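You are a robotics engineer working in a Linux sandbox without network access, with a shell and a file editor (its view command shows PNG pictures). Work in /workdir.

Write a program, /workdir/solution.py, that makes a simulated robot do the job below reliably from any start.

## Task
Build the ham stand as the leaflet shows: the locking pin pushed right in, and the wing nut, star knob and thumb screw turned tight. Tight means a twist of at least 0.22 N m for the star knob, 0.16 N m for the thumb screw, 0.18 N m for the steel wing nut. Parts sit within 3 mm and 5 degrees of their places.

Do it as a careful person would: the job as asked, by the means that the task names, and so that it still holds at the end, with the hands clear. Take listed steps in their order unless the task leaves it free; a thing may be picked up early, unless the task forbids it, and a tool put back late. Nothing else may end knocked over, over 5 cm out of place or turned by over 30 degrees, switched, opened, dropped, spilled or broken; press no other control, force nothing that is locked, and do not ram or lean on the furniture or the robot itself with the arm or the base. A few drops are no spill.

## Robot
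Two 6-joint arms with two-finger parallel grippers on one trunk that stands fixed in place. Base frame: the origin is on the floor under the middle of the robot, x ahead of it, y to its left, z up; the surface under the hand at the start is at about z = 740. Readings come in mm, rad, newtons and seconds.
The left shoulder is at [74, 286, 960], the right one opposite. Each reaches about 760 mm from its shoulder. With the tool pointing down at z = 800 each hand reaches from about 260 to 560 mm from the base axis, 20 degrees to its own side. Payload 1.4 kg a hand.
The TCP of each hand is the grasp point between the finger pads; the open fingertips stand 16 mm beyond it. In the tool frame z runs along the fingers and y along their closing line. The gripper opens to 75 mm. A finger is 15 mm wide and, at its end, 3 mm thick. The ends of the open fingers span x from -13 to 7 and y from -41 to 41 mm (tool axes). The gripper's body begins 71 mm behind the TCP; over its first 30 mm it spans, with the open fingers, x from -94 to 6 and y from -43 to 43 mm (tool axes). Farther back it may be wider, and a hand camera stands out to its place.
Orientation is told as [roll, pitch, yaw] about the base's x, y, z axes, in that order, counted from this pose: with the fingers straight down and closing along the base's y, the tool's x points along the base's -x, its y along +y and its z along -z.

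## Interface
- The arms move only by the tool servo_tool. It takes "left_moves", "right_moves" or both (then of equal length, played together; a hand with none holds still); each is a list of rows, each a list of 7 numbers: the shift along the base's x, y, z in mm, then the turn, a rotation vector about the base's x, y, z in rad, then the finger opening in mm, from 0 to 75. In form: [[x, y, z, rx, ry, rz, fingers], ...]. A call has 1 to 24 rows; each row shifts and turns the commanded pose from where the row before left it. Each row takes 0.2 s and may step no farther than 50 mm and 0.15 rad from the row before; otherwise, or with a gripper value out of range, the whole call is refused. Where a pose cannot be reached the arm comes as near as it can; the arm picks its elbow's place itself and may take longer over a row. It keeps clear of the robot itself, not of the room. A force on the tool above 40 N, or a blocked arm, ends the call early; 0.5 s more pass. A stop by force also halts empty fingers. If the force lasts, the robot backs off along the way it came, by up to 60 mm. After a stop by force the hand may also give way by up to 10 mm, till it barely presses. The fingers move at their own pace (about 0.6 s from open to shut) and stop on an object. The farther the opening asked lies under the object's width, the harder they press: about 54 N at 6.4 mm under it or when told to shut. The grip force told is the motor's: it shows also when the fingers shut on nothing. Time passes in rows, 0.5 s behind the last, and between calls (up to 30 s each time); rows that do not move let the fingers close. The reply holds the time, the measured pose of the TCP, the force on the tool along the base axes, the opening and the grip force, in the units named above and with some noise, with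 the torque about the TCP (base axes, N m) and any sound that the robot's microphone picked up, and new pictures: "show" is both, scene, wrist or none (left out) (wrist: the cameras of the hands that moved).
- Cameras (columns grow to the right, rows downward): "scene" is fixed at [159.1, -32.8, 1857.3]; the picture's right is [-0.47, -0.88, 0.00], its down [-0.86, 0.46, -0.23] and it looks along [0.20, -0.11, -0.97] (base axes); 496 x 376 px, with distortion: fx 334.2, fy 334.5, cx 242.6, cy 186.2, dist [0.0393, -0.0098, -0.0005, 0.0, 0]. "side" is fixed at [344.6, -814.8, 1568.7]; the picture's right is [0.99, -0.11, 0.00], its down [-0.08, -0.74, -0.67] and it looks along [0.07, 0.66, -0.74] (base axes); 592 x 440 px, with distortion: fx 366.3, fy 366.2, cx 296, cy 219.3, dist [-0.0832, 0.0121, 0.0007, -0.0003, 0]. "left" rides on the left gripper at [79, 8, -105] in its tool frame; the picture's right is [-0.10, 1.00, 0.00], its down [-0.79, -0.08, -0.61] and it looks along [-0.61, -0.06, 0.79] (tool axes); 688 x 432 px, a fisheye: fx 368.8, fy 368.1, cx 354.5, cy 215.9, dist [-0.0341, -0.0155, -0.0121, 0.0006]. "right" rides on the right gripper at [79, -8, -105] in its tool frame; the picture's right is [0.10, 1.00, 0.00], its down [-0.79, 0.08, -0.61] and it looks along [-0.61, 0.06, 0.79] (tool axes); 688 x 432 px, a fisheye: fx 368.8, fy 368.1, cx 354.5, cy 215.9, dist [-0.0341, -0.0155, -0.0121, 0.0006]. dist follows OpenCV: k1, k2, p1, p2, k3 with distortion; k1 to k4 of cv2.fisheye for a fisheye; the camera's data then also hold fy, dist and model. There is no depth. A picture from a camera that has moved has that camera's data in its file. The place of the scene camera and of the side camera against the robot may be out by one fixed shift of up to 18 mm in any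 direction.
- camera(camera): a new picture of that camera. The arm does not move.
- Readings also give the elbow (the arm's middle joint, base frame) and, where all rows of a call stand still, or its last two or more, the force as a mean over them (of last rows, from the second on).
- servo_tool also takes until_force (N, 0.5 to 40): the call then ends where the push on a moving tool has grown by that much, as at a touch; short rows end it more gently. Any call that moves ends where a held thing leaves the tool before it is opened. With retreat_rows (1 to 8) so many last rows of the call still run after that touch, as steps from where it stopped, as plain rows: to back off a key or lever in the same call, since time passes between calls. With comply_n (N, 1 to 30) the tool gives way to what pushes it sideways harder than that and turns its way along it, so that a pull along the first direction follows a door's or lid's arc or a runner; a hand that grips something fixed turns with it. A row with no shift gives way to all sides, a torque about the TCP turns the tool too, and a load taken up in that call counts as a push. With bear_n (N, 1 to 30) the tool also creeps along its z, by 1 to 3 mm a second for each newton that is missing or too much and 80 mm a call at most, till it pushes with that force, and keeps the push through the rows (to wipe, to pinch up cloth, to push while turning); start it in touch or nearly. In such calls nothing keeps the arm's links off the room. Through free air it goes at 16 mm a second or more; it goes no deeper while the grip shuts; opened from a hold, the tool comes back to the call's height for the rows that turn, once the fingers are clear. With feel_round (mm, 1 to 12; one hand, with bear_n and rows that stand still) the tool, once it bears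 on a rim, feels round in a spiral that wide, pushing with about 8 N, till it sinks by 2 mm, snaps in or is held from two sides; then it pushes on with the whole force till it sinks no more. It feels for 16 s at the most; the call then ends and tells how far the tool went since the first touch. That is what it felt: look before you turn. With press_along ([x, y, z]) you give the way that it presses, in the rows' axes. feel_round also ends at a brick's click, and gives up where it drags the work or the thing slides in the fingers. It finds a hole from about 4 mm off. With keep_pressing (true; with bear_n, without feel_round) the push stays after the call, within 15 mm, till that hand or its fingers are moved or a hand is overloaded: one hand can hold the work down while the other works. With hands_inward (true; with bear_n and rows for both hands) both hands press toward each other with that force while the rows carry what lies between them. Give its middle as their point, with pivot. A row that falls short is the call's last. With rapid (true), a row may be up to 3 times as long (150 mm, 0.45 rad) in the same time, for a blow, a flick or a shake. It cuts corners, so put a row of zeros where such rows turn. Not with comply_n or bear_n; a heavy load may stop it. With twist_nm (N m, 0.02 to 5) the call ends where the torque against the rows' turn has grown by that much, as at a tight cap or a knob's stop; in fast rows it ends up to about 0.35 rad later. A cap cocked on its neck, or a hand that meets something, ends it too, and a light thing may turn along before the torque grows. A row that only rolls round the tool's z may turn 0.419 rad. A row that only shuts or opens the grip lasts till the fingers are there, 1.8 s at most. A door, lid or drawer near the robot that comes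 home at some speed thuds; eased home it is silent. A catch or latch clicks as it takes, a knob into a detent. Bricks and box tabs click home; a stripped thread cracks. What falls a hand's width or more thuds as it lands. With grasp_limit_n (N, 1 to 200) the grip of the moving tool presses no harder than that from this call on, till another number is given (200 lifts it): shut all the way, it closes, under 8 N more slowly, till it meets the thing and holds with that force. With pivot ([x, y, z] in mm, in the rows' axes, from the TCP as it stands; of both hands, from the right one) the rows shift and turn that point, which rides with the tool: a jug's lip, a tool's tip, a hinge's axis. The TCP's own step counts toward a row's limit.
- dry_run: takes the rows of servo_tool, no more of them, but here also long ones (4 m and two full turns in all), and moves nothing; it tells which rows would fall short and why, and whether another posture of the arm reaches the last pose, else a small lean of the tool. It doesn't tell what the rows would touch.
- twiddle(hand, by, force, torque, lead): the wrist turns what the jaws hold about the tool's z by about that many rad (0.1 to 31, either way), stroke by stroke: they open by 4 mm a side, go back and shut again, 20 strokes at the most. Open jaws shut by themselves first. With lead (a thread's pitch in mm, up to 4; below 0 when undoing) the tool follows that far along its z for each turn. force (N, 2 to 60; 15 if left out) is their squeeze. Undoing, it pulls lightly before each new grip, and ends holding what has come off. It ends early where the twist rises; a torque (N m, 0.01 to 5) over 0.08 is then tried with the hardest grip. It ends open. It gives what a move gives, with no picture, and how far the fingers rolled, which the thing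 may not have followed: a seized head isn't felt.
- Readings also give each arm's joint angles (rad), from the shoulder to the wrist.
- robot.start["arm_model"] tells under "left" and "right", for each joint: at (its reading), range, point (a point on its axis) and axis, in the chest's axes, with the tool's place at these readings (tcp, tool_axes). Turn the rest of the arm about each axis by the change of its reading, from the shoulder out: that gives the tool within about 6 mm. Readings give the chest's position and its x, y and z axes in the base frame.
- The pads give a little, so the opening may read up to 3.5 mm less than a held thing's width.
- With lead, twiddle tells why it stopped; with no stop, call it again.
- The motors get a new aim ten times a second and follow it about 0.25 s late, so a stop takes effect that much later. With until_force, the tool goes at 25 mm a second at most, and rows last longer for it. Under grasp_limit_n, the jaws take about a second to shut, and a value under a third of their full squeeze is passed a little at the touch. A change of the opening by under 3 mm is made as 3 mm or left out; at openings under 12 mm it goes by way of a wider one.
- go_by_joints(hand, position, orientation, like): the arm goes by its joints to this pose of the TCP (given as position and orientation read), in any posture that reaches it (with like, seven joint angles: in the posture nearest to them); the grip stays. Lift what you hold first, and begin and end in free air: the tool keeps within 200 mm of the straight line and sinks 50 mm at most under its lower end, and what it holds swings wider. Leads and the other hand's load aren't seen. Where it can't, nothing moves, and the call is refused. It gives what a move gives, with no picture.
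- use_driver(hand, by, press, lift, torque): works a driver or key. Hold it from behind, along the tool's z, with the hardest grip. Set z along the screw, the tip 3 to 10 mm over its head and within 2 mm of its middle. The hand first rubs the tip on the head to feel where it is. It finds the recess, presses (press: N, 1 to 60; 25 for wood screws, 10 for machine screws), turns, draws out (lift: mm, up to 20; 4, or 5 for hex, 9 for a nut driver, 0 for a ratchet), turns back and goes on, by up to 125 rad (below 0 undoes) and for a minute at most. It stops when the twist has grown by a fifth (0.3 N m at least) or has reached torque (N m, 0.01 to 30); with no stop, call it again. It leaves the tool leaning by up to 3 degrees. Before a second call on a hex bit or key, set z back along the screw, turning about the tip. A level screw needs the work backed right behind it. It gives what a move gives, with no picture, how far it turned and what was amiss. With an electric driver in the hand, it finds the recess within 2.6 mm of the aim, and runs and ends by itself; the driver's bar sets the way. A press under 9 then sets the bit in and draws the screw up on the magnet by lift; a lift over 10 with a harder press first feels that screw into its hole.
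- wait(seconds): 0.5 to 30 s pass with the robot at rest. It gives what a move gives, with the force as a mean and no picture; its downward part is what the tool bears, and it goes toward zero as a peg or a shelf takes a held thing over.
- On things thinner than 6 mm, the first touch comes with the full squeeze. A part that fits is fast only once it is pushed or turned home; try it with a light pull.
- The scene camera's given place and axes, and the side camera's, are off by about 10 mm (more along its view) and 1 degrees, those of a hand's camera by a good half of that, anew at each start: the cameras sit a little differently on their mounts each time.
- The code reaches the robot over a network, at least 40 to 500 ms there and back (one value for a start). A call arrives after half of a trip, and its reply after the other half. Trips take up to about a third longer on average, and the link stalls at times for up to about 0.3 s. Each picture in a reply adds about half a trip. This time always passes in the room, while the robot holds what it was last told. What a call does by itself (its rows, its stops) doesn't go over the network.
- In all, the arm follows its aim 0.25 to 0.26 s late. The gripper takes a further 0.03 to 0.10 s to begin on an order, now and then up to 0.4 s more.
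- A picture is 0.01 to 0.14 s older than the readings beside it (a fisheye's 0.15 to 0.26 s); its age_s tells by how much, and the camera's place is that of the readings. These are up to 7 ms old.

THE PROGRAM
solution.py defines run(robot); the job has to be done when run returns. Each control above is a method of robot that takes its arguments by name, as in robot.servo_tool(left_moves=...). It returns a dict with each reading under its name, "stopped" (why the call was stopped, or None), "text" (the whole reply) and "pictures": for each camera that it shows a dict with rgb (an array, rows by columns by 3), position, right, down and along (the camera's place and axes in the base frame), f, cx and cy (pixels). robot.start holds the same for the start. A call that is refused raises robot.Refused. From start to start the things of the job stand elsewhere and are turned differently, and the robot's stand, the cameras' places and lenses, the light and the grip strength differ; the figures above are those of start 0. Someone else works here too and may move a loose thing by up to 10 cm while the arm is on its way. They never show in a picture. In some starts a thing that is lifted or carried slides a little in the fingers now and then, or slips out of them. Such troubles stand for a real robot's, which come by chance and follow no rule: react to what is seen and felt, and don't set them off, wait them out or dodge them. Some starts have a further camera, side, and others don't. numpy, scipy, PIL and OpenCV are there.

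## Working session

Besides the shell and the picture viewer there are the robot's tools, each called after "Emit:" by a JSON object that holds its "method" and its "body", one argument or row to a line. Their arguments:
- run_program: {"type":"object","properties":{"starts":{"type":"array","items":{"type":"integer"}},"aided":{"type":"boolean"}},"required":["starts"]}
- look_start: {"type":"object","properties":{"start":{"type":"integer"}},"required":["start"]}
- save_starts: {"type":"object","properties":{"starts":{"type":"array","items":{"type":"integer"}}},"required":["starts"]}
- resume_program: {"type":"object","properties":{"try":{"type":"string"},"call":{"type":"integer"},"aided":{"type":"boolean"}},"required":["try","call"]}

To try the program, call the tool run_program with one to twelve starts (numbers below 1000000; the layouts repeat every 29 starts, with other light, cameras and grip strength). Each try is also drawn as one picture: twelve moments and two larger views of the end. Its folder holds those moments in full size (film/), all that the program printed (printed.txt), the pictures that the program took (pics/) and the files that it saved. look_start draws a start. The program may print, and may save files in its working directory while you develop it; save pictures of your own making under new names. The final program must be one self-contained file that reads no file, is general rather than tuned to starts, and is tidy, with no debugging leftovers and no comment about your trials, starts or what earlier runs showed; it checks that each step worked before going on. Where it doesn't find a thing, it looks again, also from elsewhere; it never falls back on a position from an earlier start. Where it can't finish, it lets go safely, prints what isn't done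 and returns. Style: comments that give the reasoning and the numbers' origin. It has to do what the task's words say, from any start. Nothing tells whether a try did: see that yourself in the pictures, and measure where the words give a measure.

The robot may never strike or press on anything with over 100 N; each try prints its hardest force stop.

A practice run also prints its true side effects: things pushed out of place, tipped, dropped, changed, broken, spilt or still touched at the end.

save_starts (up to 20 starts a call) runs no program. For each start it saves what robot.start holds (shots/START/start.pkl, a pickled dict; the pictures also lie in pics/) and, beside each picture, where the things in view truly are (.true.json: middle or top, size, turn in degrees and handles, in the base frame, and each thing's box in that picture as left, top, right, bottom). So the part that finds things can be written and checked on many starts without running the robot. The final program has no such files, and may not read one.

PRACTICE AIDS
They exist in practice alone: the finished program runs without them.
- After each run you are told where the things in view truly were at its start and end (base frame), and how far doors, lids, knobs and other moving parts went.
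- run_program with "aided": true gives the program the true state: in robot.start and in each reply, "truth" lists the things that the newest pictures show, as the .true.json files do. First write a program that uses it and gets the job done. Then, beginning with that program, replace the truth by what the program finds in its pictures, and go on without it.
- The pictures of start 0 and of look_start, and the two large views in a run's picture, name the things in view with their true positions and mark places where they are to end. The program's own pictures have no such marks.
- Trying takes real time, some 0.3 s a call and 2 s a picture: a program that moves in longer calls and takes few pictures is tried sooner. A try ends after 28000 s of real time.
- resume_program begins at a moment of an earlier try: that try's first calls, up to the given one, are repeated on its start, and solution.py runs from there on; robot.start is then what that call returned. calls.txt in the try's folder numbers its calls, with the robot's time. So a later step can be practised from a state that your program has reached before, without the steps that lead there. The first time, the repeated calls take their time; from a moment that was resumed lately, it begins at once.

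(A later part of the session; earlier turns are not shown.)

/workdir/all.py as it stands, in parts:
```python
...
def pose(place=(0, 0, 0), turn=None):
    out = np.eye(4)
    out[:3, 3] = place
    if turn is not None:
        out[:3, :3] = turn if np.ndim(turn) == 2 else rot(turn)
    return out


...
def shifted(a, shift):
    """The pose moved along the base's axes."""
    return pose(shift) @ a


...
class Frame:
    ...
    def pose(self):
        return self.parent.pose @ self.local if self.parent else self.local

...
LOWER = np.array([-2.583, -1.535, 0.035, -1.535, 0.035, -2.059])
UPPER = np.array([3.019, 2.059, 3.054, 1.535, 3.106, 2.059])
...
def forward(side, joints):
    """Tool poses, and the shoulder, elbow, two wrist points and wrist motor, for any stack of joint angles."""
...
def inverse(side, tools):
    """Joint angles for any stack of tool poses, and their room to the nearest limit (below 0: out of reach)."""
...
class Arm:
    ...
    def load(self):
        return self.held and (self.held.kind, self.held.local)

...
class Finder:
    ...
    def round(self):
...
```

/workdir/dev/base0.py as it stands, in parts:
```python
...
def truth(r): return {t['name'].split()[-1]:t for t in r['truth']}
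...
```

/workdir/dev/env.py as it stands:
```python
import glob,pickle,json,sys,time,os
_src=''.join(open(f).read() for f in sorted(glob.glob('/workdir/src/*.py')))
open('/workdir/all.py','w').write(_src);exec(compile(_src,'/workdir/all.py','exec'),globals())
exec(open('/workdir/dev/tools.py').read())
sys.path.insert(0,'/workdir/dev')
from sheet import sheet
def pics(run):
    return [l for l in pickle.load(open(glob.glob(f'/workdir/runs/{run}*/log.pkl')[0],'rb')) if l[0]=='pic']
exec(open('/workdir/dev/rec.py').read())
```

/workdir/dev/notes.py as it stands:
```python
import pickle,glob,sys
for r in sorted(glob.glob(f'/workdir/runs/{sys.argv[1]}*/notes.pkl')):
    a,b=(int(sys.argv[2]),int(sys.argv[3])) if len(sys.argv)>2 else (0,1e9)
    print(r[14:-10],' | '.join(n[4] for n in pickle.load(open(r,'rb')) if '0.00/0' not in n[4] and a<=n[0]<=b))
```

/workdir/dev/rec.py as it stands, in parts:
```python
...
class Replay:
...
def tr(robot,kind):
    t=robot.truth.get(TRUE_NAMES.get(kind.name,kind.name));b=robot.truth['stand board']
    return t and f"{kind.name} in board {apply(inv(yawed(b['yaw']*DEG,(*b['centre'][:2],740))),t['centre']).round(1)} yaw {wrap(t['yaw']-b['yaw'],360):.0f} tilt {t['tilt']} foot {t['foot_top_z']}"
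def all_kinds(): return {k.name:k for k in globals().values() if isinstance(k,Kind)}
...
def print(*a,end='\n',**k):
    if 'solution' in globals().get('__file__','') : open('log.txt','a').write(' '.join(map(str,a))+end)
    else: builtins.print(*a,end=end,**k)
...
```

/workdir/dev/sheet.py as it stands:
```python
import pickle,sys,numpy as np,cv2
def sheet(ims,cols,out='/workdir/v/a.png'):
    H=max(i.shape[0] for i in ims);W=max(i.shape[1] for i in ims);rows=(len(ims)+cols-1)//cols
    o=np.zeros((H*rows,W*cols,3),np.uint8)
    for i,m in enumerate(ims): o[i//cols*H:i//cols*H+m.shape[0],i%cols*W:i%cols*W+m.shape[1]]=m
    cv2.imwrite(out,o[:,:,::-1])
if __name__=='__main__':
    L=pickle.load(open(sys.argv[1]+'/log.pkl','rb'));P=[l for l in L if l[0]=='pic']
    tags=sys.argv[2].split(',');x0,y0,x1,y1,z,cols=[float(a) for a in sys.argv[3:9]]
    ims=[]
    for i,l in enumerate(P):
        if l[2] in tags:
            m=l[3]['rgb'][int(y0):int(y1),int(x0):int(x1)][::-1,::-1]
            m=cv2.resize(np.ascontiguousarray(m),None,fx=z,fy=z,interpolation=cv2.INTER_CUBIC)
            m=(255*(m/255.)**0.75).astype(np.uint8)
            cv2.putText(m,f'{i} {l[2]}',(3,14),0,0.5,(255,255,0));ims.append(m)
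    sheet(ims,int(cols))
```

```bash
cd /workdir; for s in 11 13 14 17; do echo "=== $s"; grep -v "^stroke\|^confirm wing nut [01]\|^Trying\|^== ck\|^helper\|  aimed\|^ -\?0\.\|^confirm board" runs/065_start$s/log.txt | cut -c1-170 | head -95; done
```

```text
=== 11
board -0,0,3 -0 | aflet -6,5,4 4 | older -1,-2,0 -1 | n arm -1,1,0 0 | right -1,-0,0 -1 | g pin 2,-1,-0 -0 |  ring 1,0,1 0 |  rest -1,1,0 -0 |  knob -1,1,0 29 | screw 1,-
[48] t=212  == ck begin0 call 48
confirm spiked rest 2 2 [162.4]
leg spiked rest 5.2 left w 40 skew 0.0 spot
leg spiked rest 2.7 left w 3 skew 0.0 direct
[88] t=292  == ck hover0 call 88
enter 0 -6.7 1.6
sink 0 [1.2 0.9] lowest 0.0
[112] t=332 spiked rest in board [-114.    0.   49.] yaw 0 tilt 0 foot [764.0, 814.0] == ck placed0 call 112
inspect spiked rest 2 2 [0.3 0.2] spiked rest in board [-114.    0.   49.] yaw 0 tilt 0 foot [764.0, 814.0]
[119] t=349  == ck begin1 call 119
confirm wing nut 2 2 [10.3]
leg wing nut 6.4 right w 36 skew 0.0 direct
[160] t=421  == ck hover1 call 160
enter 0 -6.7 2.8
sink 0 [6.1 2.1] lowest 6.0
[180] t=461 wing nut in board [-68.   0.  44.] yaw 177 tilt 0 foot [773.0, 794.0] == ck placed1 call 180
back off [-6.332]
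inspect wing nut 2 2 [1.2 0.2] wing nut in board [-68.   0.  38.] yaw 154 tilt 0 foot [767.0, 788.0]
[553] t=974  == ck begin2 call 553
confirm upright 3 3 [233.  241.7]
leg upright 0.7 right w 30 skew 0.0 direct
[579] t=1018  == ck hover2 call 579
enter 0 -5.9 1.6
sink 0 [1.4 1.6] lowest 0.0
[601] t=1058 upright in board [150.  -1. 116.] yaw -180 tilt 0 foot [764.0, 949.0] == ck placed2 call 601
inspect upright 2 2 [-0.1  0.8] upright in board [150.  -1. 116.] yaw -180 tilt 0 foot [764.0, 949.0]
[608] t=1092  == ck begin3 call 608
confirm locking pin 2 2 [53.2]
leg locking pin 3.4 right w 21.6 skew 0.0 direct
[629] t=1141  == ck hover3 call 629
enter 0 0.6 7.4
enter 1 -1.3 1.0
enter 2 0.4 7.6
enter 3 0.3 5.0
enter 4 0.3 5.7
enter 5 0.5 6.3
enter 6 0.9 5.0
enter 7 0.9 6.8
enter 8 0.6 5.5
enter 9 0.4 7.4
[732] TROUBLE the locking pin does not go on enter < fit < attempt < build
confirm locking pin 2 2 [61.9]
leg locking pin 4.5 right w 21.6 skew 0.0 direct
[791] t=1459  == ck hover3 call 791
enter 0 -0.6 1.3
enter 1 -7.1 0.8
sink 0 [0.2 0.8] lowest 0.0
[823] t=1526 locking pin in board [149. -19.  44.] yaw 0 tilt 2 foot [772.0, 796.0] == ck placed3 call 823
inspect locking pin 2 2 [0.4 1.3] locking pin in board [149. -19.  44.] yaw 0 tilt 2 foot [772.0, 796.0]
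[830] t=1554  == ck begin4 call 830
confirm wooden arm 2 2 [162.5  95.7]
leg wooden arm 6.9 right w 40 skew 0.0 handover
[868] t=1626  == ck hover4 call 868
enter 0 -0.6 2.0
enter 1 -5.6 1.3
sink 0 [-0.5  0.5] lowest 0.0
[895] t=1680 wooden arm in board [109.  -1. 183.] yaw 0 tilt 178 foot [911.0, 936.0] == ck placed4 call 895
back off [-0.44]
inspect wooden arm 2 2 [-0.8  0.1] wooden arm in board [109.  -1. 183.] yaw 0 tilt 178 foot [910.0, 936.0]
[904] t=1698  == ck begin5 call 904
confirm star knob 2 2 [ 47.  -17.1]
leg star knob 1.0 right w 37.6 skew 0.0 direct
[926] t=1727  == ck hover5 call 926
enter 0 -2.5 1.9
enter 1 -4.0 1.0
sink 0 [6.9 1.2] lowest 7.5
[953] t=1776 star knob in board [147.  -1. 213.] yaw 88 tilt 1 foot [941.0, 965.0] == ck placed5 call 953
inspect star knob 2 2 [-0.4  0. ] star knob in board [147.  -1. 206.] yaw 72 tilt 1 foot [934.0, 957.0]
[1276] t=2243  == ck begin6 call 1276
confirm hoof ring 2 2 [113.]
leg hoof ring 1.1 left w 22 skew 0.0 direct
[1294] t=2268  == ck hover6 call 1294
enter 0 -9.5 1.2
sink 0 [1.1 1.5] lowest 0.0
[1313] t=2297 hoof ring in board [ 66.   1. 226.] yaw -1 tilt 1 foot [913.0, 1019.0] == ck placed6 call 1313
inspect hoof ring 2 2 [-0.6  0.5] hoof ring in board [ 66.   1. 226.] yaw -1 tilt 1 foot [913.0, 1019.0]
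[1321] t=2309  == ck begin7 call 1321
confirm thumb screw 2 2 [53.8]
leg thumb screw 4.0 left w 34 skew 0.0 direct
[1343] t=2335  == ck hover7 call 1343
enter 0 -9.3 2.1
sink 0 [7.9 0.4] lowest 7.5
[1361] t=2362 thumb screw in board [ 65.   0. 281.] yaw 178 tilt 1 foot [988.0, 1054.0] == ck placed7 call 1361
[1413] TROUBLE the thumb screw is not where it was close_on < grip < stroke < finish < attempt < build
inspect thumb screw 0 2 [6.2 0. ] thumb screw in board [113. -28. 276.] yaw -129 tilt 16 foot [979.0, 1052.0]
inspect thumb screw 1 4 [7.8 0. ] thumb screw in board [118.  -5. 285.] yaw -65 tilt 38 foot [987.0, 1062.0]
inspect thumb screw 1 6 [7.6 0. ] thumb screw in board [ 76. -22. 319.] yaw -35 tilt 85 foot [1042.0, 1077.0]
confirm thumb screw 0 2 [-38.6]
  [1506] STOP stopped in row 10 (right hand): the held thing left the tool; the commanded pose is now the measured one
confirm thumb screw 1 2 [-22.2]
confirm thumb screw 0 2 [-29.8]
[1548] TROUBLE the thumb screw is not found locate < attempt < build
confirm thumb screw 0 2 [-35.5]
confirm thumb screw 0 2 [-37.]
=== 13
board 0,-0,3 0 | aflet -2,3,4 0 | older -1,-1,0 0 | n arm -1,-1,0 -0 | right 2,2,0 3 | g pin 0,-0,-0 0 |  ring 1,1,1 0 |  rest -0,-1,0 -0 |  knob -1,-0,0 -27 | screw 0,1,
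[49] t=240  == ck begin0 call 49
confirm spiked rest 2 2 [147.5]
leg spiked rest 1.7 left w 3 skew 0.0 direct
[70] t=300  == ck hover0 call 70
enter 0 -0.2 6.7
enter 1 -8.0 1.1
sink 0 [0.8 1.5] lowest 0.0
[99] t=356 spiked rest in board [-114.9   -0.9   49. ] yaw 0 tilt 0 foot [764.0, 814.0] == ck placed0 call 99
inspect spiked rest 2 2 [0.2 0.6] spiked rest in board [-114.9   -0.9   49. ] yaw 0 tilt 0 foot [764.0, 814.0]
[106] t=378  == ck begin1 call 106
confirm wing nut 2 2 [8.7]
leg wing nut 7.0 left w 36 skew 0.0 spot
leg wing nut 6.9 left w 36 skew 0.0 direct
[172] t=489  == ck hover1 call 172
enter 0 0.1 6.2
enter 1 0.2 7.9
enter 2 -5.2 0.1
sink 0 [6.3 0.6] lowest 6.0
[208] t=564 wing nut in board [-68.2  -0.   44. ] yaw 174 tilt 0 foot [773.0, 794.0] == ck placed1 call 208
[306] TROUBLE the wing nut is not where it was close_on < grip < stroke < finish < attempt < build
inspect wing nut 2 2 [5.5 0.3] wing nut in board [-68.2  -0.   43. ] yaw 168 tilt 0 foot [772.0, 793.0]
[322] TROUBLE the wing nut is not where it was close_on < grip < stroke < finish < attempt < build
inspect wing nut 2 2 [5.7 0.1] wing nut in board [-68.2  -0.   43. ] yaw 168 tilt 0 foot [772.0, 793.0]
[424] TROUBLE the wing nut is not where it was close_on < grip < stroke < finish < attempt < build
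inspect wing nut 2 2 [4.8 0.1] wing nut in board [-68.2  -0.   42. ] yaw 163 tilt 0 foot [771.0, 792.0]
[531] TROUBLE the wing nut is not where it was close_on < grip < stroke < finish < attempt < build
inspect wing nut 2 2 [4.3 0.2] wing nut in board [-68.2  -0.   41. ] yaw 157 tilt 0 foot [770.0, 791.0]
[546] TROUBLE the wing nut is not where it was close_on < grip < stroke < finish < attempt < build
inspect wing nut 2 2 [5.  0.2] wing nut in board [-68.2  -0.   41. ] yaw 157 tilt 0 foot [770.0, 791.0]
[562] TROUBLE the wing nut is not where it was close_on < grip < stroke < finish < attempt < build
inspect wing nut 2 2 [4.5 0.2] wing nut in board [-68.2  -0.   41. ] yaw 157 tilt 0 foot [770.0, 791.0]
[577] TROUBLE the wing nut is not where it was close_on < grip < stroke < finish < attempt < build
inspect wing nut 2 2 [4.5 0.3] wing nut in board [-68.2  -0.   41. ] yaw 157 tilt 0 foot [770.0, 791.0]
[603] TROUBLE the grip on the wing nut is 0.0 mm wide close_on < grip < stroke < finish < attempt < build
GIVING UP the wing nut does not get into its place
back off [-0.736]
calls 610 pics 0 real 1256 robot 809 clock 1507.2
=== 14
board -0,-0,3 0 | aflet -0,7,4 3 | older -0,-0,0 -0 | n arm -1,-0,0 1 | right -0,0,0 -4 | g pin 0,-0,-0 0 |  ring 1,1,1 -0 |  rest -2,2,0 -0 |  knob -0,-0,0 29 | screw 1,
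[48] t=220  == ck begin0 call 48
confirm spiked rest 2 2 [144.4]
leg spiked rest 5.2 left w 40 skew 0.0 spot
leg spiked rest 2.9 left w 3 skew 0.0 direct
[80] TROUBLE the spiked rest is not where it was close_on < take < fetch < bring < fit < attempt < build
confirm spiked rest 2 2 [178.7]
leg spiked rest 3.0 left w 40 skew 0.0 direct
[107] t=347  == ck hover0 call 107
enter 0 -5.9 1.3
sink 0 [2.  0.8] lowest 0.0
[135] t=392 spiked rest in board [-115.   -0.   49.] yaw 0 tilt 0 foot [764.0, 814.0] == ck placed0 call 135
inspect spiked rest 2 2 [0.5 0.8] spiked rest in board [-115.   -0.   49.] yaw 0 tilt 0 foot [764.0, 814.0]
[141] t=409  == ck begin1 call 141
confirm wing nut 2 2 [21.3]
leg wing nut 7.2 left w 36 skew 0.0 spot
leg wing nut 8.0 left w 36 skew 0.0 spot
leg wing nut 4.7 left w 36 skew 0.0 direct
[216] t=503  == ck hover1 call 216
enter 0 -1.6 1.8
enter 1 -0.5 4.5
enter 2 -6.3 0.2
sink 0 [6.1 0.5] lowest 6.0
[258] t=590 wing nut in board [-68.   -1.2  44. ] yaw 162 tilt 0 foot [773.0, 794.0] == ck placed1 call 258
[566] TROUBLE no hand can turn the wing nut grip < stroke < finish < attempt < build
inspect wing nut 2 2 [0.5 0.1] wing nut in board [-68.   -0.2  38. ] yaw -128 tilt 0 foot [767.0, 789.0]
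inspect wing nut 2 2 [0.5 0.2] wing nut in board [-68.   -0.2  38. ] yaw 134 tilt 0 foot [767.0, 788.0]
[651] t=1136  == ck begin2 call 651
confirm upright 3 3 [180.5 171.9]
leg upright 0.5 right w 30 skew 0.0 direct
[676] t=1182  == ck hover2 call 676
enter 0 -5.7 0.2
sink 0 [0.1 0.5] lowest 0.0
[700] t=1227 upright in board [150.    1.6 116. ] yaw -180 tilt 0 foot [764.0, 949.0] == ck placed2 call 700
inspect upright 2 2 [-0.3  1. ] upright in board [150.    1.6 116. ] yaw -180 tilt 0 foot [764.0, 949.0]
[708] t=1265  == ck begin3 call 708
confirm locking pin 2 2 [78.1]
leg locking pin 5.6 right w 7.6 skew 0.0 spot
leg locking pin 3.6 right w 21.6 skew 0.0 direct
[751] t=1339  == ck hover3 call 751
enter 0 -1.0 1.1
enter 1 -7.4 1.7
sink 0 [1.9 2.1] lowest 0.0
[784] t=1411 locking pin in board [150.3 -17.4  44. ] yaw 0 tilt 1 foot [772.0, 796.0] == ck placed3 call 784
inspect locking pin 2 2 [1.4 1.2] locking pin in board [150.3 -17.4  44. ] yaw 0 tilt 1 foot [772.0, 796.0]
[791] t=1440  == ck begin4 call 791
confirm wooden arm 2 2 [143.2  92.1]
leg wooden arm 3.3 right w 40 skew 0.0 direct
[808] t=1470  == ck hover4 call 808
enter 0 -4.1 1.1
sink 0 [-0.1  0.8] lowest 0.0
[831] t=1513 wooden arm in board [108.    0.9 183. ] yaw 0 tilt 3 foot [909.0, 936.0] == ck placed4 call 831
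inspect wooden arm 2 2 [-1.1  0.8] wooden arm in board [108.    0.9 183. ] yaw 0 tilt 3 foot [909.0, 936.0]
[840] t=1530  == ck begin5 call 840
confirm star knob 2 2 [ 49.4 -12.2]
leg star knob 1.0 right w 37.6 skew 0.0 direct
[861] t=1563  == ck hover5 call 861
enter 0 -6.7 2.4
sink 0 [6.4 1.7] lowest 7.5
[880] t=1607 star knob in board [147.    0.6 213. ] yaw -150 tilt 1 foot [941.0, 965.0] == ck placed5 call 880
inspect star knob 2 2 [-0.8  0.3] star knob in board [148.    1.6 206. ] yaw -164 tilt 1 foot [934.0, 957.0]
[1196] t=2085  == ck begin6 call 1196
confirm hoof ring 2 2 [113.2]
leg hoof ring 2.5 left w 22 skew 0.0 direct
[1217] t=2114  == ck hover6 call 1217
enter 0 -13.6 5.3
enter 1 -11.7 5.6
enter 2 -7.9 2.7
sink 0 [6.8 5.5] lowest 0.0
sink 0 [6.3 5.2] lowest 0.0
sink 1 [4.9 5.2] lowest 0.0
sink 2 [4.  5.1] lowest 0.0
sink 3 [3.6 5. ] lowest 0.0
sink 4 [3.  5.2] lowest 0.0
[1279] t=2229 hoof ring in board [ 67.    1.2 226. ] yaw -1 tilt 1 foot [913.0, 1019.0] == ck placed6 call 1279
inspect hoof ring 2 2 [-0.6  0.4] hoof ring in board [ 67.    1.2 226. ] yaw -1 tilt 1 foot [913.0, 1019.0]
[1288] t=2241  == ck begin7 call 1288
confirm thumb screw 2 2 [55.2]
leg thumb screw 4.8 left w 7.3 skew 0.0 handover
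[1325] t=2279  == ck hover7 call 1325
enter 0 0.5 4.3
enter 1 -6.5 2.9
sink 0 [8.7 1.1] lowest 7.5
[1357] t=2322 thumb screw in board [ 65.    1.1 281. ] yaw -3 tilt 1 foot [988.0, 1054.0] == ck placed7 call 1357
[1365] TROUBLE the left arm is stopped on its way travel < go < close_on < grip < stroke < finish < attempt < build
inspect thumb screw 2 2 [7.8 0.1] thumb screw in board [ 65.    1.1 281. ] yaw -3 tilt 1 foot [988.0, 1054.0]
[1627] TROUBLE the thumb screw is not where it was close_on < grip < stroke < finish < attempt < build
inspect thumb screw 1 2 [1.6 0.1] thumb screw in board [105.2  -8.2 272. ] yaw -87 tilt 112 foot [984.0, 1041.0]
inspect thumb screw 1 4 [-1.2  0.2] thumb screw in board [ 99.5 -28.3 270. ] yaw 12 tilt 79 foot [987.0, 1033.0]
inspect thumb screw 1 6 [1.2 0.2] thumb screw in board [107.1  -3.1 272. ] yaw -113 tilt 113 foot [984.0, 1039.0]
  [1686] STOP stopped in row 20 (right hand): the arm was blocked (hand on something outside); the commanded pose is now the measured one
back off [-0.374]
  [1691] STOP stopped in row 18 (right hand): the arm was blocked (hand on something outside); the commanded pose is now the measured one
back off [-3.163]
back off [-0.173]
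=== 17
board 0,0,3 0 | aflet -1,3,4 -3 | older -1,-0,0 -0 | n arm 0,-0,0 0 | right 1,-1,0 -1 | g pin -0,-1,-0 -0 |  ring 7,3,1 -1 |  rest -0,-0,0 1 |  knob -1,1,0 -30 | screw -0
[51] t=228  == ck begin0 call 51
confirm spiked rest 2 2 [194.6]
leg spiked rest 2.1 left w 40 skew 0.0 direct
[70] t=285  == ck hover0 call 70
enter 0 -7.8 0.4
sink 0 [0.7 4.1] lowest 0.0
[88] t=319 spiked rest in board [-116.    -1.1   49. ] yaw -1 tilt 0 foot [764.0, 814.0] == ck placed0 call 88
inspect spiked rest 2 2 [0.4 1.5] spiked rest in board [-116.    -1.1   49. ] yaw -1 tilt 0 foot [764.0, 814.0]
[94] t=335  == ck begin1 call 94
confirm wing nut 2 2 [21.8]
leg wing nut 7.0 left w 36 skew 0.0 spot
leg wing nut 7.1 left w 36 skew 0.0 spot
  [138] STOP stopped in row 1 (left hand): the force on the tool passed its limit at 46 N (the readings are from after the stop); the commanded pose is now the mea
[140] TROUBLE the grip on the wing nut is 2.3 mm wide close_on < take < fetch < bring < fit < attempt < build
confirm wing nut 2 2 [8.4]
leg wing nut 7.3 left w 36 skew 0.0 spot
leg wing nut 6.9 left w 36 skew 0.0 direct
[189] TROUBLE the grip on the wing nut is 2.1 mm wide close_on < take < fetch < bring < fit < attempt < build
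confirm wing nut 2 2 [-5.5]
leg wing nut 1.8 left w 3.4 skew 0.0 direct
[328] TROUBLE the wing nut is not where it was close_on < take < fetch < bring < fit < attempt < build
[457] TROUBLE the wing nut is not found locate < attempt < build
[574] TROUBLE the wing nut is not found locate < attempt < build
confirm wing nut 2 2 [1.1]
leg wing nut 2.0 left w 3.4 skew 0.0 direct
[640] TROUBLE the wing nut is not where it was close_on < take < fetch < bring < fit < attempt < build
confirm wing nut 2 2 [-3.6]
leg wing nut 7.4 left w 36 skew 0.0 direct
[687] t=1489  == ck hover1 call 687
enter 0 -6.1 0.5
sink 0 [6.3 0.3] lowest 6.0
[709] t=1533 wing nut in board [-68.   -0.4  44. ] yaw -178 tilt 0 foot [773.0, 794.0] == ck placed1 call 709
inspect wing nut 2 2 [0.8 0.2] wing nut in board [-68.   -0.4  38. ] yaw 155 tilt 0 foot [767.0, 788.0]
[1048] t=2017  == ck begin2 call 1048
confirm upright 3 3 [145.5 138.7]
leg upright 1.4 left w 30 skew 0.0 direct
[1073] t=2064  == ck hover2 call 1073
enter 0 -3.1 3.0
sink 0 [36.2  2.4] lowest 0.0
sink 1 [19.4  2.8] lowest 0.0
sink 1 [1.2 2.4] lowest 0.0
[1104] t=2123 upright in board [150.1   0.2 116. ] yaw 0 tilt 0 foot [764.0, 949.0] == ck placed2 call 1104
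inspect upright 2 2 [-0.6  0.2] upright in board [150.1   0.2 116. ] yaw 0 tilt 0 foot [764.0, 949.0]
[1111] t=2140  == ck begin3 call 1111
confirm locking pin 2 2 [54.9]
leg locking pin 4.6 left w 21.6 skew 0.0 direct
[1138] t=2178  == ck hover3 call 1138
enter 0 -1.8 2.3
enter 1 -1.6 3.4
enter 2 -1.2 2.5
enter 3 0.3 5.5
enter 4 0.2 7.5
enter 5 -1.1 2.5
enter 6 -3.8 1.4
sink 0 [1.5 2.6] lowest 0.0
[1226] t=2303 locking pin in board [150.7 -17.8  44. ] yaw 1 tilt 1 foot [772.0, 796.0] == ck placed3 call 1226
inspect locking pin 2 2 [0.1 0.3] locking pin in board [150.7 -17.8  44. ] yaw 1 tilt 1 foot [772.0, 796.0]
[1233] t=2322  == ck begin4 call 1233
confirm wooden arm 2 2 [182.2 125.1]
leg wooden arm 5.3 right w 40 skew 0.21 spot
leg wooden arm 2.0 right w 40 skew 0.0 direct
[1274] t=2376  == ck hover4 call 1274
enter 0 -6.4 0.4
sink 0 [0.1 0.2] lowest 0.0
[1295] t=2408 wooden arm in board [108.    0.8 183. ] yaw 0 tilt 3 foot [910.0, 936.0] == ck placed4 call 1295
inspect wooden arm 2 2 [0.6 0.6] wooden arm in board [108.    0.8 183. ] yaw 0 tilt 3 foot [910.0, 936.0]
[1303] t=2418  == ck begin5 call 1303
confirm star knob 2 2 [ 40.4 -18.2]
leg star knob 1.1 right w 37.6 skew 0.0 direct
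[1320] t=2438  == ck hover5 call 1320
enter 0 -6.8 0.5
sink 0 [8.1 1.1] lowest 7.5
[1338] t=2466 star knob in board [148.    1.2 213. ] yaw 151 tilt 1 foot [941.0, 965.0] == ck placed5 call 1338
back off [-2.74]
inspect star knob 2 2 [-0.5  0.2] star knob in board [147.1   0.1 206. ] yaw 133 tilt 1 foot [934.0, 958.0]
[1616] t=2819  == ck begin6 call 1616
confirm hoof ring 2 2 [124.]
leg hoof ring 1.2 left w 22 skew 0.0 direct
[1637] t=2851  == ck hover6 call 1637
enter 0 -2.2 1.6
enter 1 -5.1 2.1
sink 0 [0.4 0.8] lowest 0.0
[1665] t=2895 hoof ring in board [ 66.    1.3 226. ] yaw 0 tilt 1 foot [913.0, 1019.0] == ck placed6 call 1665
inspect hoof ring 2 2 [-0.1  0.6] hoof ring in board [ 66.    1.3 226. ] yaw 0 tilt 1 foot [913.0, 1019.0]
[1672] t=2909  == ck begin7 call 1672
confirm thumb screw 2 2 [49.5]
leg thumb screw 4.8 left w 7.3 skew 0.0 handover
[1706] t=2951  == ck hover7 call 1706
enter 0 1.5 4.2
enter 1 -6.1 0.5
sink 0 [21.7  1.4] lowest 7.5
sink 1 [21.1  2.1] lowest 7.5
sink 2 [13.6  2.3] lowest 7.5
sink 2 [11.8  3. ] lowest 7.5
```

```bash
cd /workdir; sed -n '/ck placed7/,/ck trouble1/p' runs/065_start11/log.txt | cut -c1-220; sed -n '/ck placed7/,/ck trouble3/p' runs/065_start14/log.txt | cut -c1-220 | head -50; sed -n '/ck placed7/,$p' runs/065_start17/log.txt | cut -c1-220 | head -40; cat dev/r6.py
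```

```text
[1361] t=2362 thumb screw in board [ 65.   0. 281.] yaw 178 tilt 1 foot [988.0, 1054.0] == ck placed7 call 1361
stroke right 120 lean 75 op 4.1 0.0 [7.7 0.2] 0.03 4.1 
stroke right 86 lean 68 op 33.1 0.33 [7.1 0. ] 0.00 33.1 
stroke right 86 lean 60 op 4.1 0.57 [6.8 0. ] -0.01 4.1 
stroke right 97 lean 68 op 33.1 0.8 [6.5 0. ] 0.00 33.1 
[1413] TROUBLE the thumb screw is not where it was close_on < grip < stroke < finish < attempt < build
== ck trouble1 call 1413
[1357] t=2322 thumb screw in board [ 65.    1.1 281. ] yaw -3 tilt 1 foot [988.0, 1054.0] == ck placed7 call 1357
[1365] TROUBLE the left arm is stopped on its way travel < go < close_on < grip < stroke < finish < attempt < build
== ck trouble2 call 1365
Trying again: the left arm is stopped on its way.
confirm board 2 2 [310.6 -20.5]
inspect thumb screw 2 2 [7.8 0.1] thumb screw in board [ 65.    1.1 281. ] yaw -3 tilt 1 foot [988.0, 1054.0]
stroke left 97 lean 90 op 32.9 0.01 [7.9 0.2] 0.00 32.9 
stroke left 92 lean 90 op 3.9 0.25 [7.2 0. ] 0.07 3.9 
stroke left 97 lean 90 op 32.9 0.51 [6.8 0.6] 0.02 32.9 
stroke left 97 lean 90 op 3.9 0.74 [6.6 0. ] 0.04 3.9 
stroke left 92 lean 90 op 32.9 0.99 [6.3 0.8] -0.02 32.9 
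stroke left 103 lean 90 op 3.9 1.25 [6. 0.] 0.01 3.9 
stroke left 92 lean 90 op 32.9 1.49 [5.7 0.7] -0.01 32.9 
stroke left 97 lean 90 op 3.9 1.76 [5.3 0. ] 0.00 3.9 
stroke left 92 lean 90 op 32.9 2.02 [5. 0.] 0.03 32.9 
stroke left 92 lean 90 op 3.9 2.27 [4.7 0. ] 0.01 3.9 
stroke right 126 lean 75 op 3.9 2.52 [4.4 0. ] -0.06 3.9 
stroke right 92 lean 60 op 32.9 2.87 [3.9 0. ] 0.00 32.9 
stroke right 86 lean 60 op 4.1 3.12 [3.6 0. ] -0.04 3.9 
stroke right 92 lean 60 op 32.9 3.37 [3.3 0. ] -0.03 32.9 
stroke right 86 lean 60 op 4.1 3.62 [3. 0.] 0.01 3.9 
stroke right 86 lean 45 op 32.9 3.86 [2.7 0. ] -0.04 32.9 
stroke right 97 lean 60 op 3.9 4.1 [2.4 0. ] -0.04 3.9 
stroke right 86 lean 53 op 32.9 4.37 [2. 0.] -0.06 32.9 
stroke right 92 lean 60 op 4.1 4.61 [1.7 0. ] -0.01 3.9 
stroke right 92 lean 60 op 32.9 4.88 [1.3 0.4] 0.00 32.9 
[1627] TROUBLE the thumb screw is not where it was close_on < grip < stroke < finish < attempt < build
== ck trouble3 call 1627
[1754] t=3029 thumb screw in board [ 65.    1.3 281. ] yaw 1 tilt 1 foot [988.0, 1054.0] == ck placed7 call 1754
stroke right 126 lean 68 op 4.0 0.0 [7.3 0.7] 0.02 4.0 
stroke right 86 lean 60 op 32.9 0.36 [7.1 0. ] 0.00 32.9 
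stroke right 86 lean 60 op 4.0 0.59 [6.7 0. ] 0.04 4.0 
stroke right 92 lean 53 op 32.8 0.83 [6.3 0.4] -0.00 32.8 
stroke right 92 lean 68 op 4.0 1.08 [6.1 0. ] 0.04 4.0 
stroke right 92 lean 60 op 32.9 1.34 [5.9 0. ] 0.00 32.9 
stroke right 86 lean 60 op 4.0 1.59 [5.5 0. ] -0.01 4.0 
stroke right 92 lean 53 op 33.0 1.83 [5.2 0. ] 0.00 33.0 
stroke right 92 lean 60 op 4.0 2.08 [4.9 0. ] 0.05 4.0 
stroke right 92 lean 60 op 32.9 2.34 [4.6 0. ] 0.00 32.9 
stroke right 86 lean 60 op 4.2 2.6 [4.3 0. ] 0.01 4.0 
stroke right 92 lean 60 op 32.9 2.84 [3.9 0. ] 0.02 32.9 
stroke right 86 lean 60 op 4.0 3.09 [3.6 0. ] -0.04 4.0 
stroke right 92 lean 60 op 32.9 3.33 [3.3 0. ] 0.01 32.9 
stroke right 92 lean 60 op 4.0 3.59 [3. 0.] -0.02 4.0 
stroke right 86 lean 53 op 32.9 3.84 [2.7 0. ] -0.01 32.9 
stroke right 97 lean 68 op 4.0 4.08 [2.4 0. ] 0.02 4.0 
stroke right 86 lean 60 op 32.9 4.36 [2.1 0. ] -0.02 32.9 
[1970] TROUBLE the thumb screw is not where it was close_on < grip < stroke < finish < attempt < build
== ck trouble6 call 1970
Trying again: the thumb screw is not where it was.
confirm board 0 2 [-139.  -139.2]
confirm board 0 2 [-19.3 -54.2]
confirm board 0 2 [ -61.8 -109.7]
confirm board 1 2 [ -24.7 -142.8]
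confirm board 2 2 [153.5 -45.7]
inspect thumb screw 0 2 [1.8 0. ] thumb screw in board [472.1   6.9 251. ] yaw -166 tilt 34 foot [954.0, 1028.0]
  [2055] STOP stopped in row 18 (right hand): the held thing left the tool; the commanded pose is now the measured one
inspect thumb screw 1 4 [-0.7  0.1] thumb screw in board [378.7  44.2  15. ] yaw -47 tilt 87 foot [735.0, 776.0]
inspect thumb screw 0 6 [1.8 0. ] thumb screw in board [378.7  44.2  15. ] yaw -47 tilt 87 foot [735.0, 776.0]
confirm thumb screw 0 2 [-47.2]
confirm thumb screw 0 2 [-39.7]
confirm thumb screw 0 2 [-50.7]
confirm thumb screw 2 2 [-1.6]
leg thumb screw 1.2 right w 4.4 skew 0.0 direct
[2196] TROUBLE the thumb screw is not where it was close_on < take < fetch < bring < fit < attempt < build
== ck trouble7 call 2196
Trying again: the thumb screw is not where it was.
confirm board 2 2 [276.6 -20.2]
# r6.py RUN SIDE CKRUN TAG a b: clearance along the rows
from env import *
run,name,ck,tag=sys.argv[1:5];robot=Replay(run+'*');W=load(glob.glob(f'/workdir/runs/{ck}*/ck_{tag}.pkl')[0],robot);B=W.bench;arm=getattr(B,name);L=robot.all
def mot(r): return np.delete(r[name+'_joint angles'],2)
for i in range(int(sys.argv[5]),int(sys.argv[6])):
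    n,kw,r=L[i];rows=kw.get(name+'_moves') or []
    if not rows: print(i,n);continue
    C=forward(arm.side,mot(L[i-1][2]))[0];Q=[]
    for row in rows: C=pose(C[:3,3]+row[:3],rot(row[3:6])@C[:3,:3]);Q.append(inverse(arm.side,C)[0])
    Q=np.array(Q);g=B.clearance(arm,Q+arm.errors[:6],rows[-1][6],(B.other(arm),))
    print(i,len(rows),'end',Q[-1],'mot',mot(r),np.round(r[name+'_position']),r[name+'_ft_force'],'gaps',g.round().astype(int),round(r['clock'],1))
```

```bash
cd /workdir/dev; export OMP_NUM_THREADS=1; cat > w1.py <<'E'
# w1.py RUN kind a b : truth of a thing along the calls, with forces
from env import *
R=Replay(sys.argv[1]);kinds=[k for k in all_kinds().values() if any(w in k.name for w in sys.argv[2].split(','))]
a,b=int(sys.argv[3]),int(sys.argv[4])
for i,(n,kw,r) in enumerate(R.all[:b]):
    for t in r.get('truth',[]): R.truth[t['name']]=t
    if i>=a:
        h='left' if 'left_moves' in kw or kw.get('hand')=='left' else 'right'
        rows=kw.get(h+'_moves') or []
        print(i,n[:5],h[0],len(rows),'pic' if r['pictures'] else '   ',np.round(r[h+'_position']),'op',r[h+'_opening'],np.round(r[h+'_ft_force']),(r.get('stopped') or '')[:40],*( [tr(R,k) for k in kinds] if r['pictures'] else []), [x for x in r['text'].splitlines() if 'sound' in x.lower() or 'hear' in x.lower()] or '')
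E
python w1.py 065_start11 ring 1388 1415
```

```text
1388 servo r 2 pic [ 540.  -73. 1075.] op 19.9 [ 0. -0.  0.]  hoof ring in board [ 66.   1. 226.] yaw -4 tilt 1 foot [913.0, 1019.0] 
1389 servo r 8     [ 554.  -41. 1050.] op 19.9 [-3. -2. -0.]  
1390 servo r 3     [ 556.  -43. 1050.] op 19.9 [-0.  0.  0.]  
1391 servo r 3     [ 556.  -44. 1050.] op 19.9 [-1. -0.  0.]  
1392 servo r 3     [ 558.  -44. 1052.] op 19.9 [-0. -0. -1.]  
1393 servo r 2     [ 558.  -44. 1052.] op 4.1 [ 1. -0.  1.]  
1394 servo r 22     [ 555.  -34. 1053.] op 4.1 [-4. -3. -1.]  
1395 servo r 1     [ 556.  -36. 1054.] op 4.1 [-2. -3.  0.]  
1396 servo r 2     [ 556.  -35. 1058.] op 20.2 [-3. -5. -2.]  
1397 servo r 10     [ 525.  -20. 1072.] op 20.2 [-3. -4. -2.]  
1398 servo r 24     [ 561.  -64. 1120.] op 50.2 [3. 1. 2.]  
1399 servo r 13     [ 542.  -78. 1067.] op 50.2 [-0. -0.  1.]  
1400 servo r 2 pic [ 541.  -77. 1067.] op 50.2 [-0. -0. -1.]  hoof ring in board [ 66.   2. 226.] yaw -4 tilt 1 foot [913.0, 1019.0] 
1401 servo r 8     [ 558.  -41. 1045.] op 50.2 [-4. -1. -2.]  
1402 servo r 3     [ 559.  -43. 1047.] op 50.2 [ 1. -1. -1.]  
1403 servo r 3     [ 560.  -43. 1052.] op 50.2 [ 2. -0. -0.]  
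1404 servo r 2     [ 560.  -43. 1052.] op 33.1 [0. 0. 0.]  
1405 servo r 24     [ 556.  -33. 1052.] op 33.1 [-3. -4.  0.]  
1406 servo r 2     [ 556.  -34. 1052.] op 33.1 [-2. -4. -1.]  
1407 servo r 1     [ 557.  -35. 1053.] op 33.1 [-2. -2. -0.]  
1408 servo r 2     [ 557.  -35. 1054.] op 49.9 [2. 2. 2.]  
1409 servo r 4     [ 552.  -28. 1058.] op 49.9 [-1. -2. -1.]  
1410 servo r 24     [ 265. -255. 1492.] op 32.9 [ 0. -0. -0.]  
1411 servo r 24     [ 449.  -63. 1275.] op 32.9 [ 2.  0. -2.]  
1412 servo r 20     [ 539.  -76. 1072.] op 32.9 [1. 0. 3.]  
1413 servo r 2 pic [ 539.  -76. 1073.] op 32.9 [1. 0. 1.]  hoof ring in board [ 81.  -5. 245.] yaw 89 tilt 11 foot [927.0, 1043.0] 
1414 servo r 24     [ 286. -385. 1014.] op 32.9 [ 1.  0. -0.]  
```

```bash
cd /workdir/dev; export OMP_NUM_THREADS=1; python w1.py 065_start17 ring 1955 1972;  python w1.py 065_start14 ring 1612 1630
```

```text
1955 servo r 7     [ 481.  -72. 1047.] op 20.0 [ 0. -0.  0.]  
1956 servo r 24     [ 437. -108. 1066.] op 50.1 [2. 1. 1.]  
1957 servo r 12     [ 478. -118. 1068.] op 50.1 [3. 1. 1.]  
1958 servo r 2 pic [ 478. -118. 1069.] op 50.1 [2. 1. 1.]  hoof ring in board [ 66.    1.3 226. ] yaw -3 tilt 1 foot [913.0, 1019.0] 
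1959 servo r 8     [ 502.  -89. 1049.] op 50.1 [-1. -1.  1.]  
1960 servo r 3     [ 504.  -91. 1050.] op 50.1 [ 0. -1.  1.]  
1961 servo r 2     [ 504.  -91. 1050.] op 32.9 [1. 1. 2.]  
1962 servo r 24     [ 498.  -81. 1045.] op 32.9 [-3. -4.  0.]  
1963 servo r 1     [ 497.  -82. 1045.] op 32.9 [-3. -4.  0.]  
1964 servo r 1     [ 498.  -83. 1046.] op 32.9 [-2. -3.  0.]  
1965 servo r 2     [ 497.  -84. 1046.] op 49.9 [-2. -2. -1.]  
1966 servo r 3     [ 494.  -83. 1042.] op 49.9 [-2. -4. -1.]  
1967 servo r 24     [ 246.   52. 1354.] op 32.9 [-1.  0. -4.]  
1968 servo r 24     [ 466. -100. 1185.] op 32.9 [4. 2. 0.]  
1969 servo r 12     [ 475. -119. 1050.] op 32.9 [ 3.  0. -2.]  
1970 servo r 2 pic [ 475. -119. 1049.] op 32.9 [ 2.  1. -2.]  hoof ring in board [129. 131. 231.] yaw 80 tilt 27 foot [911.0, 1030.0] 
1971 servo r 22     [ 284. -383. 1024.] op 32.9 [ 2.  0. -1.]  
1612 servo r 1     [ 519. -162. 1046.] op 3.9 [-1. -1.  1.]  
1613 servo r 2     [ 519. -162. 1046.] op 20.0 [-0. -1. -2.]  
1614 servo r 10     [ 494. -133. 1065.] op 20.0 [-2. -4. -2.]  
1615 servo r 24     [ 493. -213. 1155.] op 49.9 [ 3. -1.  2.]  
1616 servo r 9     [ 493. -195. 1068.] op 49.9 [ 0. -1.  2.]  
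1617 servo r 2 pic [ 494. -196. 1069.] op 49.9 [ 1. -0.  2.]  hoof ring in board [ 67.    2.2 226. ] yaw -3 tilt 1 foot [913.0, 1019.0] 
1618 servo r 8     [ 515. -166. 1045.] op 49.9 [-2. -0.  1.]  
1619 servo r 3     [ 517. -171. 1045.] op 49.9 [ 1. -1.  0.]  
1620 servo r 2     [ 518. -171. 1045.] op 32.9 [ 2. -0. -0.]  
1621 servo r 24     [ 520. -161. 1044.] op 32.9 [-4. -4. -0.]  
1622 servo r 1     [ 519. -162. 1044.] op 32.9 [-3. -4.  0.]  
1623 servo r 1     [ 519. -162. 1044.] op 32.9 [-3. -4. -1.]  
1624 servo r 2     [ 519. -162. 1048.] op 49.9 [-3. -3. -2.]  
1625 servo r 24     [ 480. -148. 1285.] op 32.9 [2. 2. 2.]  
1626 servo r 21     [ 484. -195. 1048.] op 32.9 [ 3.  0. -2.]  
1627 servo r 2 pic [ 484. -195. 1047.] op 32.9 [ 1. -0. -3.]  hoof ring in board [ 88.6 -36.5 224. ] yaw 86 tilt 4 foot [911.0, 1017.0] 
1628 servo r 19     [ 279. -380. 1022.] op 32.7 [ 2.  0. -2.]  
1629 servo l 20     [ 499.   96. 1000.] op 0.0 [-5. -1. -1.]  
```

```bash
cd /workdir/dev; export OMP_NUM_THREADS=1; cat > w2.py <<'E'
from env import *
for run,i,h in (('065_start11',1408,'right'),('065_start17',1965,'right'),('065_start14',1624,'right'),('065_start11',1396,'right')):
    R=Replay(run);r=R.all[i][2];q=np.delete(r[h+'_joint angles'],2);side=-1
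    T=forward(side,q)[0]
    for d in (0,10,20,40):
        j,room=inverse(side,T@pose(-d*Z));print(run,d,j,room.round(3),np.minimum(j-LOWER,UPPER-j).round(2))
    j,room=inverse(side,shifted(T,40*Z));print('up',j,room)
    W=load(f'/workdir/runs/{run}/ck_placed7.pkl',R);print(W.bench.right.errors[:6])
E
python w2.py;  python w1.py 065_start14 screw 1357 1368
```

```text
065_start11 0 [0.723 0.883 0.569 1.038 2.642 0.867] 0.007 [2.3  1.18 0.53 0.5  0.46 1.19]
065_start11 10 [0.74  0.891 0.534 1.092 2.652 0.897] -0.014 [2.28 1.17 0.5  0.44 0.45 1.16]
065_start11 20 [0.758 0.905 0.484 1.154 2.663 0.928] -0.041 [2.26 1.15 0.45 0.38 0.44 1.13]
065_start11 40 [0.794 1.007 0.24  1.356 2.682 0.995] -0.107 [2.22 1.05 0.21 0.18 0.42 1.06]
up [0.723 0.978 0.24  1.271 2.642 0.867] -0.32466981999508304
[ 0.002 -0.011  0.004  0.026 -0.017 -0.006]
065_start17 0 [0.721 0.778 0.686 1.459 2.646 1.271] 0.076 [2.3  1.28 0.65 0.08 0.46 0.79]
065_start17 10 [0.74  0.81  0.606 1.542 2.65  1.311] -0.007 [ 2.28  1.25  0.57 -0.01  0.46  0.75]
065_start17 20 [0.76  0.857 0.498 1.639 2.653 1.351] -0.104 [ 2.26  1.2   0.46 -0.1   0.45  0.71]
065_start17 40 [0.798 0.971 0.24  1.855 2.657 1.434] -0.32 [ 2.22  1.09  0.21 -0.32  0.45  0.63]
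up [0.721 0.932 0.24  1.751 2.646 1.271] -0.2574966227896889
[-0.031 -0.006 -0.002  0.028 -0.005  0.053]
065_start14 0 [0.552 0.737 0.731 1.485 2.621 1.382] 0.05 [2.47 1.32 0.7  0.05 0.49 0.68]
065_start14 10 [0.571 0.766 0.657 1.563 2.624 1.42 ] -0.028 [ 2.45  1.29  0.62 -0.03  0.48  0.64]
065_start14 20 [0.591 0.806 0.563 1.652 2.627 1.459] -0.117 [ 2.43  1.25  0.53 -0.12  0.48  0.6 ]
065_start14 40 [0.63  0.952 0.24  1.897 2.63  1.539] -0.362 [ 2.39  1.11  0.21 -0.36  0.48  0.52]
up [0.552 0.913 0.24  1.799 2.621 1.382] -0.26439228114261426
[-0.026 -0.004 -0.005  0.024 -0.017 -0.037]
065_start11 0 [0.693 0.782 0.698 0.951 2.482 0.754] 0.106 [2.33 1.28 0.66 0.58 0.62 1.31]
065_start11 10 [0.709 0.773 0.691 0.983 2.492 0.774] 0.1 [2.31 1.29 0.66 0.55 0.61 1.28]
065_start11 20 [0.726 0.766 0.68  1.017 2.503 0.795] 0.091 [2.29 1.29 0.65 0.52 0.6  1.26]
065_start11 40 [0.759 0.761 0.643 1.097 2.523 0.841] 0.06 [2.26 1.3  0.61 0.44 0.58 1.22]
up [0.693 0.941 0.24  1.25  2.482 0.754] -0.2415532512039622
[ 0.002 -0.011  0.004  0.026 -0.017 -0.006]
1357 servo l 2 pic [ 525.  -61. 1073.] op 0.0 [-3. -0. -2.]  thumb screw in board [ 65.    1.1 281. ] yaw -3 tilt 1 foot [988.0, 1054.0] 
1358 servo r 14     [ 269. -379. 1018.] op 49.9 [2. 1. 1.]  
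1359 servo l 24     [ 613. -107. 1110.] op 50.1 [ 3. -3.  2.]  
1360 servo l 22     [ 489. -160. 1046.] op 50.1 [ 0. -1.  1.]  
1361 servo l 1     [ 487. -160. 1048.] op 50.1 [ 2. -2. -0.]  
1362 servo l 12     [ 492. -160. 1037.] op 50.1 [ 0. -1.  1.]  
1363 servo l 1     [ 490. -161. 1041.] op 50.1 [ 2. -2.  0.]  
1364 servo l 19     [ 490. -159. 1035.] op 50.1 [-0. -1.  2.]  
1365 servo l 1     [ 488. -160. 1035.] op 50.1 [ 2. -3.  0.]  
1366 servo l 24     [ 531.  225. 1054.] op 50.1 [ 3. -0.  2.]  
1367 servo l 15     [ 267.  386. 1015.] op 50.1 [2. 0. 1.]  
```

```bash
cd /workdir/dev; export OMP_NUM_THREADS=1; python r6.py 065_start14 left 065_start14 placed7 1359 1366; grep -n "SHORT" ../runs/065_*/log.txt | cut -c1-200 | head -20;  grep -c "STOP" ../runs/065_*/log.txt; grep -h STOP ../runs/065_*/log.txt | sed 's/.*hand): //' | cut -c1-50 | sort | uniq -c
```

```text
1359 24 end [ 0.628  0.719  0.984 -0.013  1.739  0.834] mot [0.621 0.759 0.935 0.051 1.709 0.846] [ 613. -107. 1110.] [3.3, -2.9, 1.5] gaps [ 88  89  91  95 100  98  96  30  28  26  25  26  87  86  84  83  83  84  85  87  88  89  91  91] 3239.8
1360 22 end [ 1.031  0.816  1.321 -0.498  2.563  0.139] mot [ 1.037  0.747  1.351 -0.572  2.534  0.056] [ 489. -160. 1046.] [0.4, -0.8, 1.4] gaps [85 86 87 89 93 96 90 77 65 55 48 44 50 55 59 63 68 34 28 20 14 14] 3244.8
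1361 1 end [ 1.043  0.719  1.384 -0.653  2.523  0.072] mot [ 1.04   0.745  1.377 -0.637  2.532  0.056] [ 487. -160. 1048.] [2.1, -1.8, -0.3] gaps [74] 3245.7
1362 12 end [ 1.037  0.805  1.312 -0.527  2.561  0.021] mot [ 1.037  0.773  1.325 -0.548  2.548  0.033] [ 492. -160. 1037.] [0.1, -0.6, 0.8] gaps [73 70 65 59 55 52 58 63 71 30 16 16] 3248.8
1363 1 end [ 1.042  0.749  1.337 -0.612  2.536  0.047] mot [ 1.038  0.771  1.337 -0.595  2.546  0.035] [ 490. -161. 1041.] [1.7, -1.5, 0.5] gaps [28] 3249.6
1364 19 end [ 1.036  0.804  1.3   -0.509  2.561  0.049] mot [ 1.038  0.766  1.333 -0.534  2.546  0.04 ] [ 490. -159. 1035.] [-0.3, -1.0, 1.6] gaps [76 72 64 60 55 51 46 39 36 42 47 52 57 62 68 73 30 16 16] 3254.1
1365 1 end [ 1.043  0.736  1.361 -0.589  2.532  0.032] mot [ 1.04   0.764  1.354 -0.574  2.546  0.044] [ 488. -160. 1035.] [2.3, -3.2, 0.3] gaps [31] 3254.9
../runs/065_start1/log.txt:1
../runs/065_start10/log.txt:9
../runs/065_start11/log.txt:13
../runs/065_start13/log.txt:0
../runs/065_start14/log.txt:15
../runs/065_start16/log.txt:0
../runs/065_start17/log.txt:7
../runs/065_start20/log.txt:0
../runs/065_start4/log.txt:13
../runs/065_start5/log.txt:11
      6 the arm was blocked (hand on something outside); t
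      1 the force on the tool passed its limit at 46 N (th
      3 the held thing left the tool; the commanded pose i
     59 the torque grew by the amount asked; the commanded
```

```bash
cd /workdir/dev; export OMP_NUM_THREADS=1; python notes.py 065_start13 290 330;  python show.py 065_start13 nut pad40 306 322 424 531 546 562
```

```text
065_start13 l306:oard 0.56/425/3 d2.3/0.4 | l306: nut 0.23/64/0 d1.5/0.9 | l306: nut 0.24/64/0 d0.9/1.5 | l310:oard 0.58/545/3 d1.7/0.3 | r313:oard 0.60/415/2 d3.2/0.4 | l313:oard 0.59/544/1 d1.1/0.2 | l313:oard 0.59/544/0 d0.3/0.0 | l313:oard 0.35/531/2 d0.3/0.1 | r313:oard 0.60/415/3 d2.5/0.3 | r313:oard 0.60/416/1 d0.8/0.0 | r313:oard 0.30/458/1 d1.0/0.0 | r315:oard 0.56/467/16 d3.1/0.4 | l319:oard 0.54/770/2 d1.3/0.4 | r319: nut 0.33/69/1 d2.0/0.9 | l319: nut 0.45/69/1 d2.3/1.3 | r319: nut 0.28/70/2 d1.2/9.1 | l319: nut 0.45/68/8 d2.6/15.6 | r319: nut 0.15/79/4 d2.6/8.5 | l319: nut 0.26/61/1 d1.9/0.1 | r319: nut 0.14/81/4 d3.8/0.4 | l319: nut 0.25/64/3 d2.5/4.4 | r319: nut 0.14/86/3 d3.7/0.7 | l319: nut 0.18/63/1 d1.3/0.7 | r319: nut 0.11/84/0 d0.8/1.2 | l319: nut 0.18/63/1 d1.9/1.0 | r319: nut 0.13/82/1 d2.4/0.4 | l319: nut 0.18/66/1 d1.7/2.2 | r319: nut 0.15/78/2 d1.2/6.4 | l319: nut 0.16/69/1 d1.5/1.9 | r319: nut 0.15/77/1 d1.1/3.0 | l319: nut 0.18/74/1 d1.7/0.8 | r319: nut 0.18/73/0 d1.3/0.6 | l319: nut 0.18/72/0 d1.0/1.7 | r319: nut 0.28/72/2 d2.1/4.6 | l319: nut 0.22/74/2 d1.9/6.9 | r319: nut 0.30/73/0 d0.3/0.6 | l319: nut 0.44/69/6 d1.9/13.2 | r319: nut 0.33/69/1 d2.0/0.9 | l319: nut 0.45/69/1 d2.3/1.3 | r319: nut 0.33/69/1 d2.0/0.9 | l319: nut 0.44/68/1 d2.2/0.3 | l322:oard 0.52/496/1 d1.1/0.1 | l322: nut 0.24/72/1 d0.6/0.2 | l322: nut 0.27/64/0 d1.1/1.1 | l326:oard 0.60/696/1 d1.4/0.1 | r330:oard 0.61/464/5 d5.0/0.6 | l330:oard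 0.60/696/0 d1.2/0.1 | l330:oard 0.60/696/0 d0.0/0.0 | l330:oard 0.32/695/2 d0.3/0.0 | r330:oard 0.61/464/4 d3.5/0.3 | r330:oard 0.61/465/1 d0.5/0.0 | r330:oard 0.31/513/1 d0.5/0.0
```

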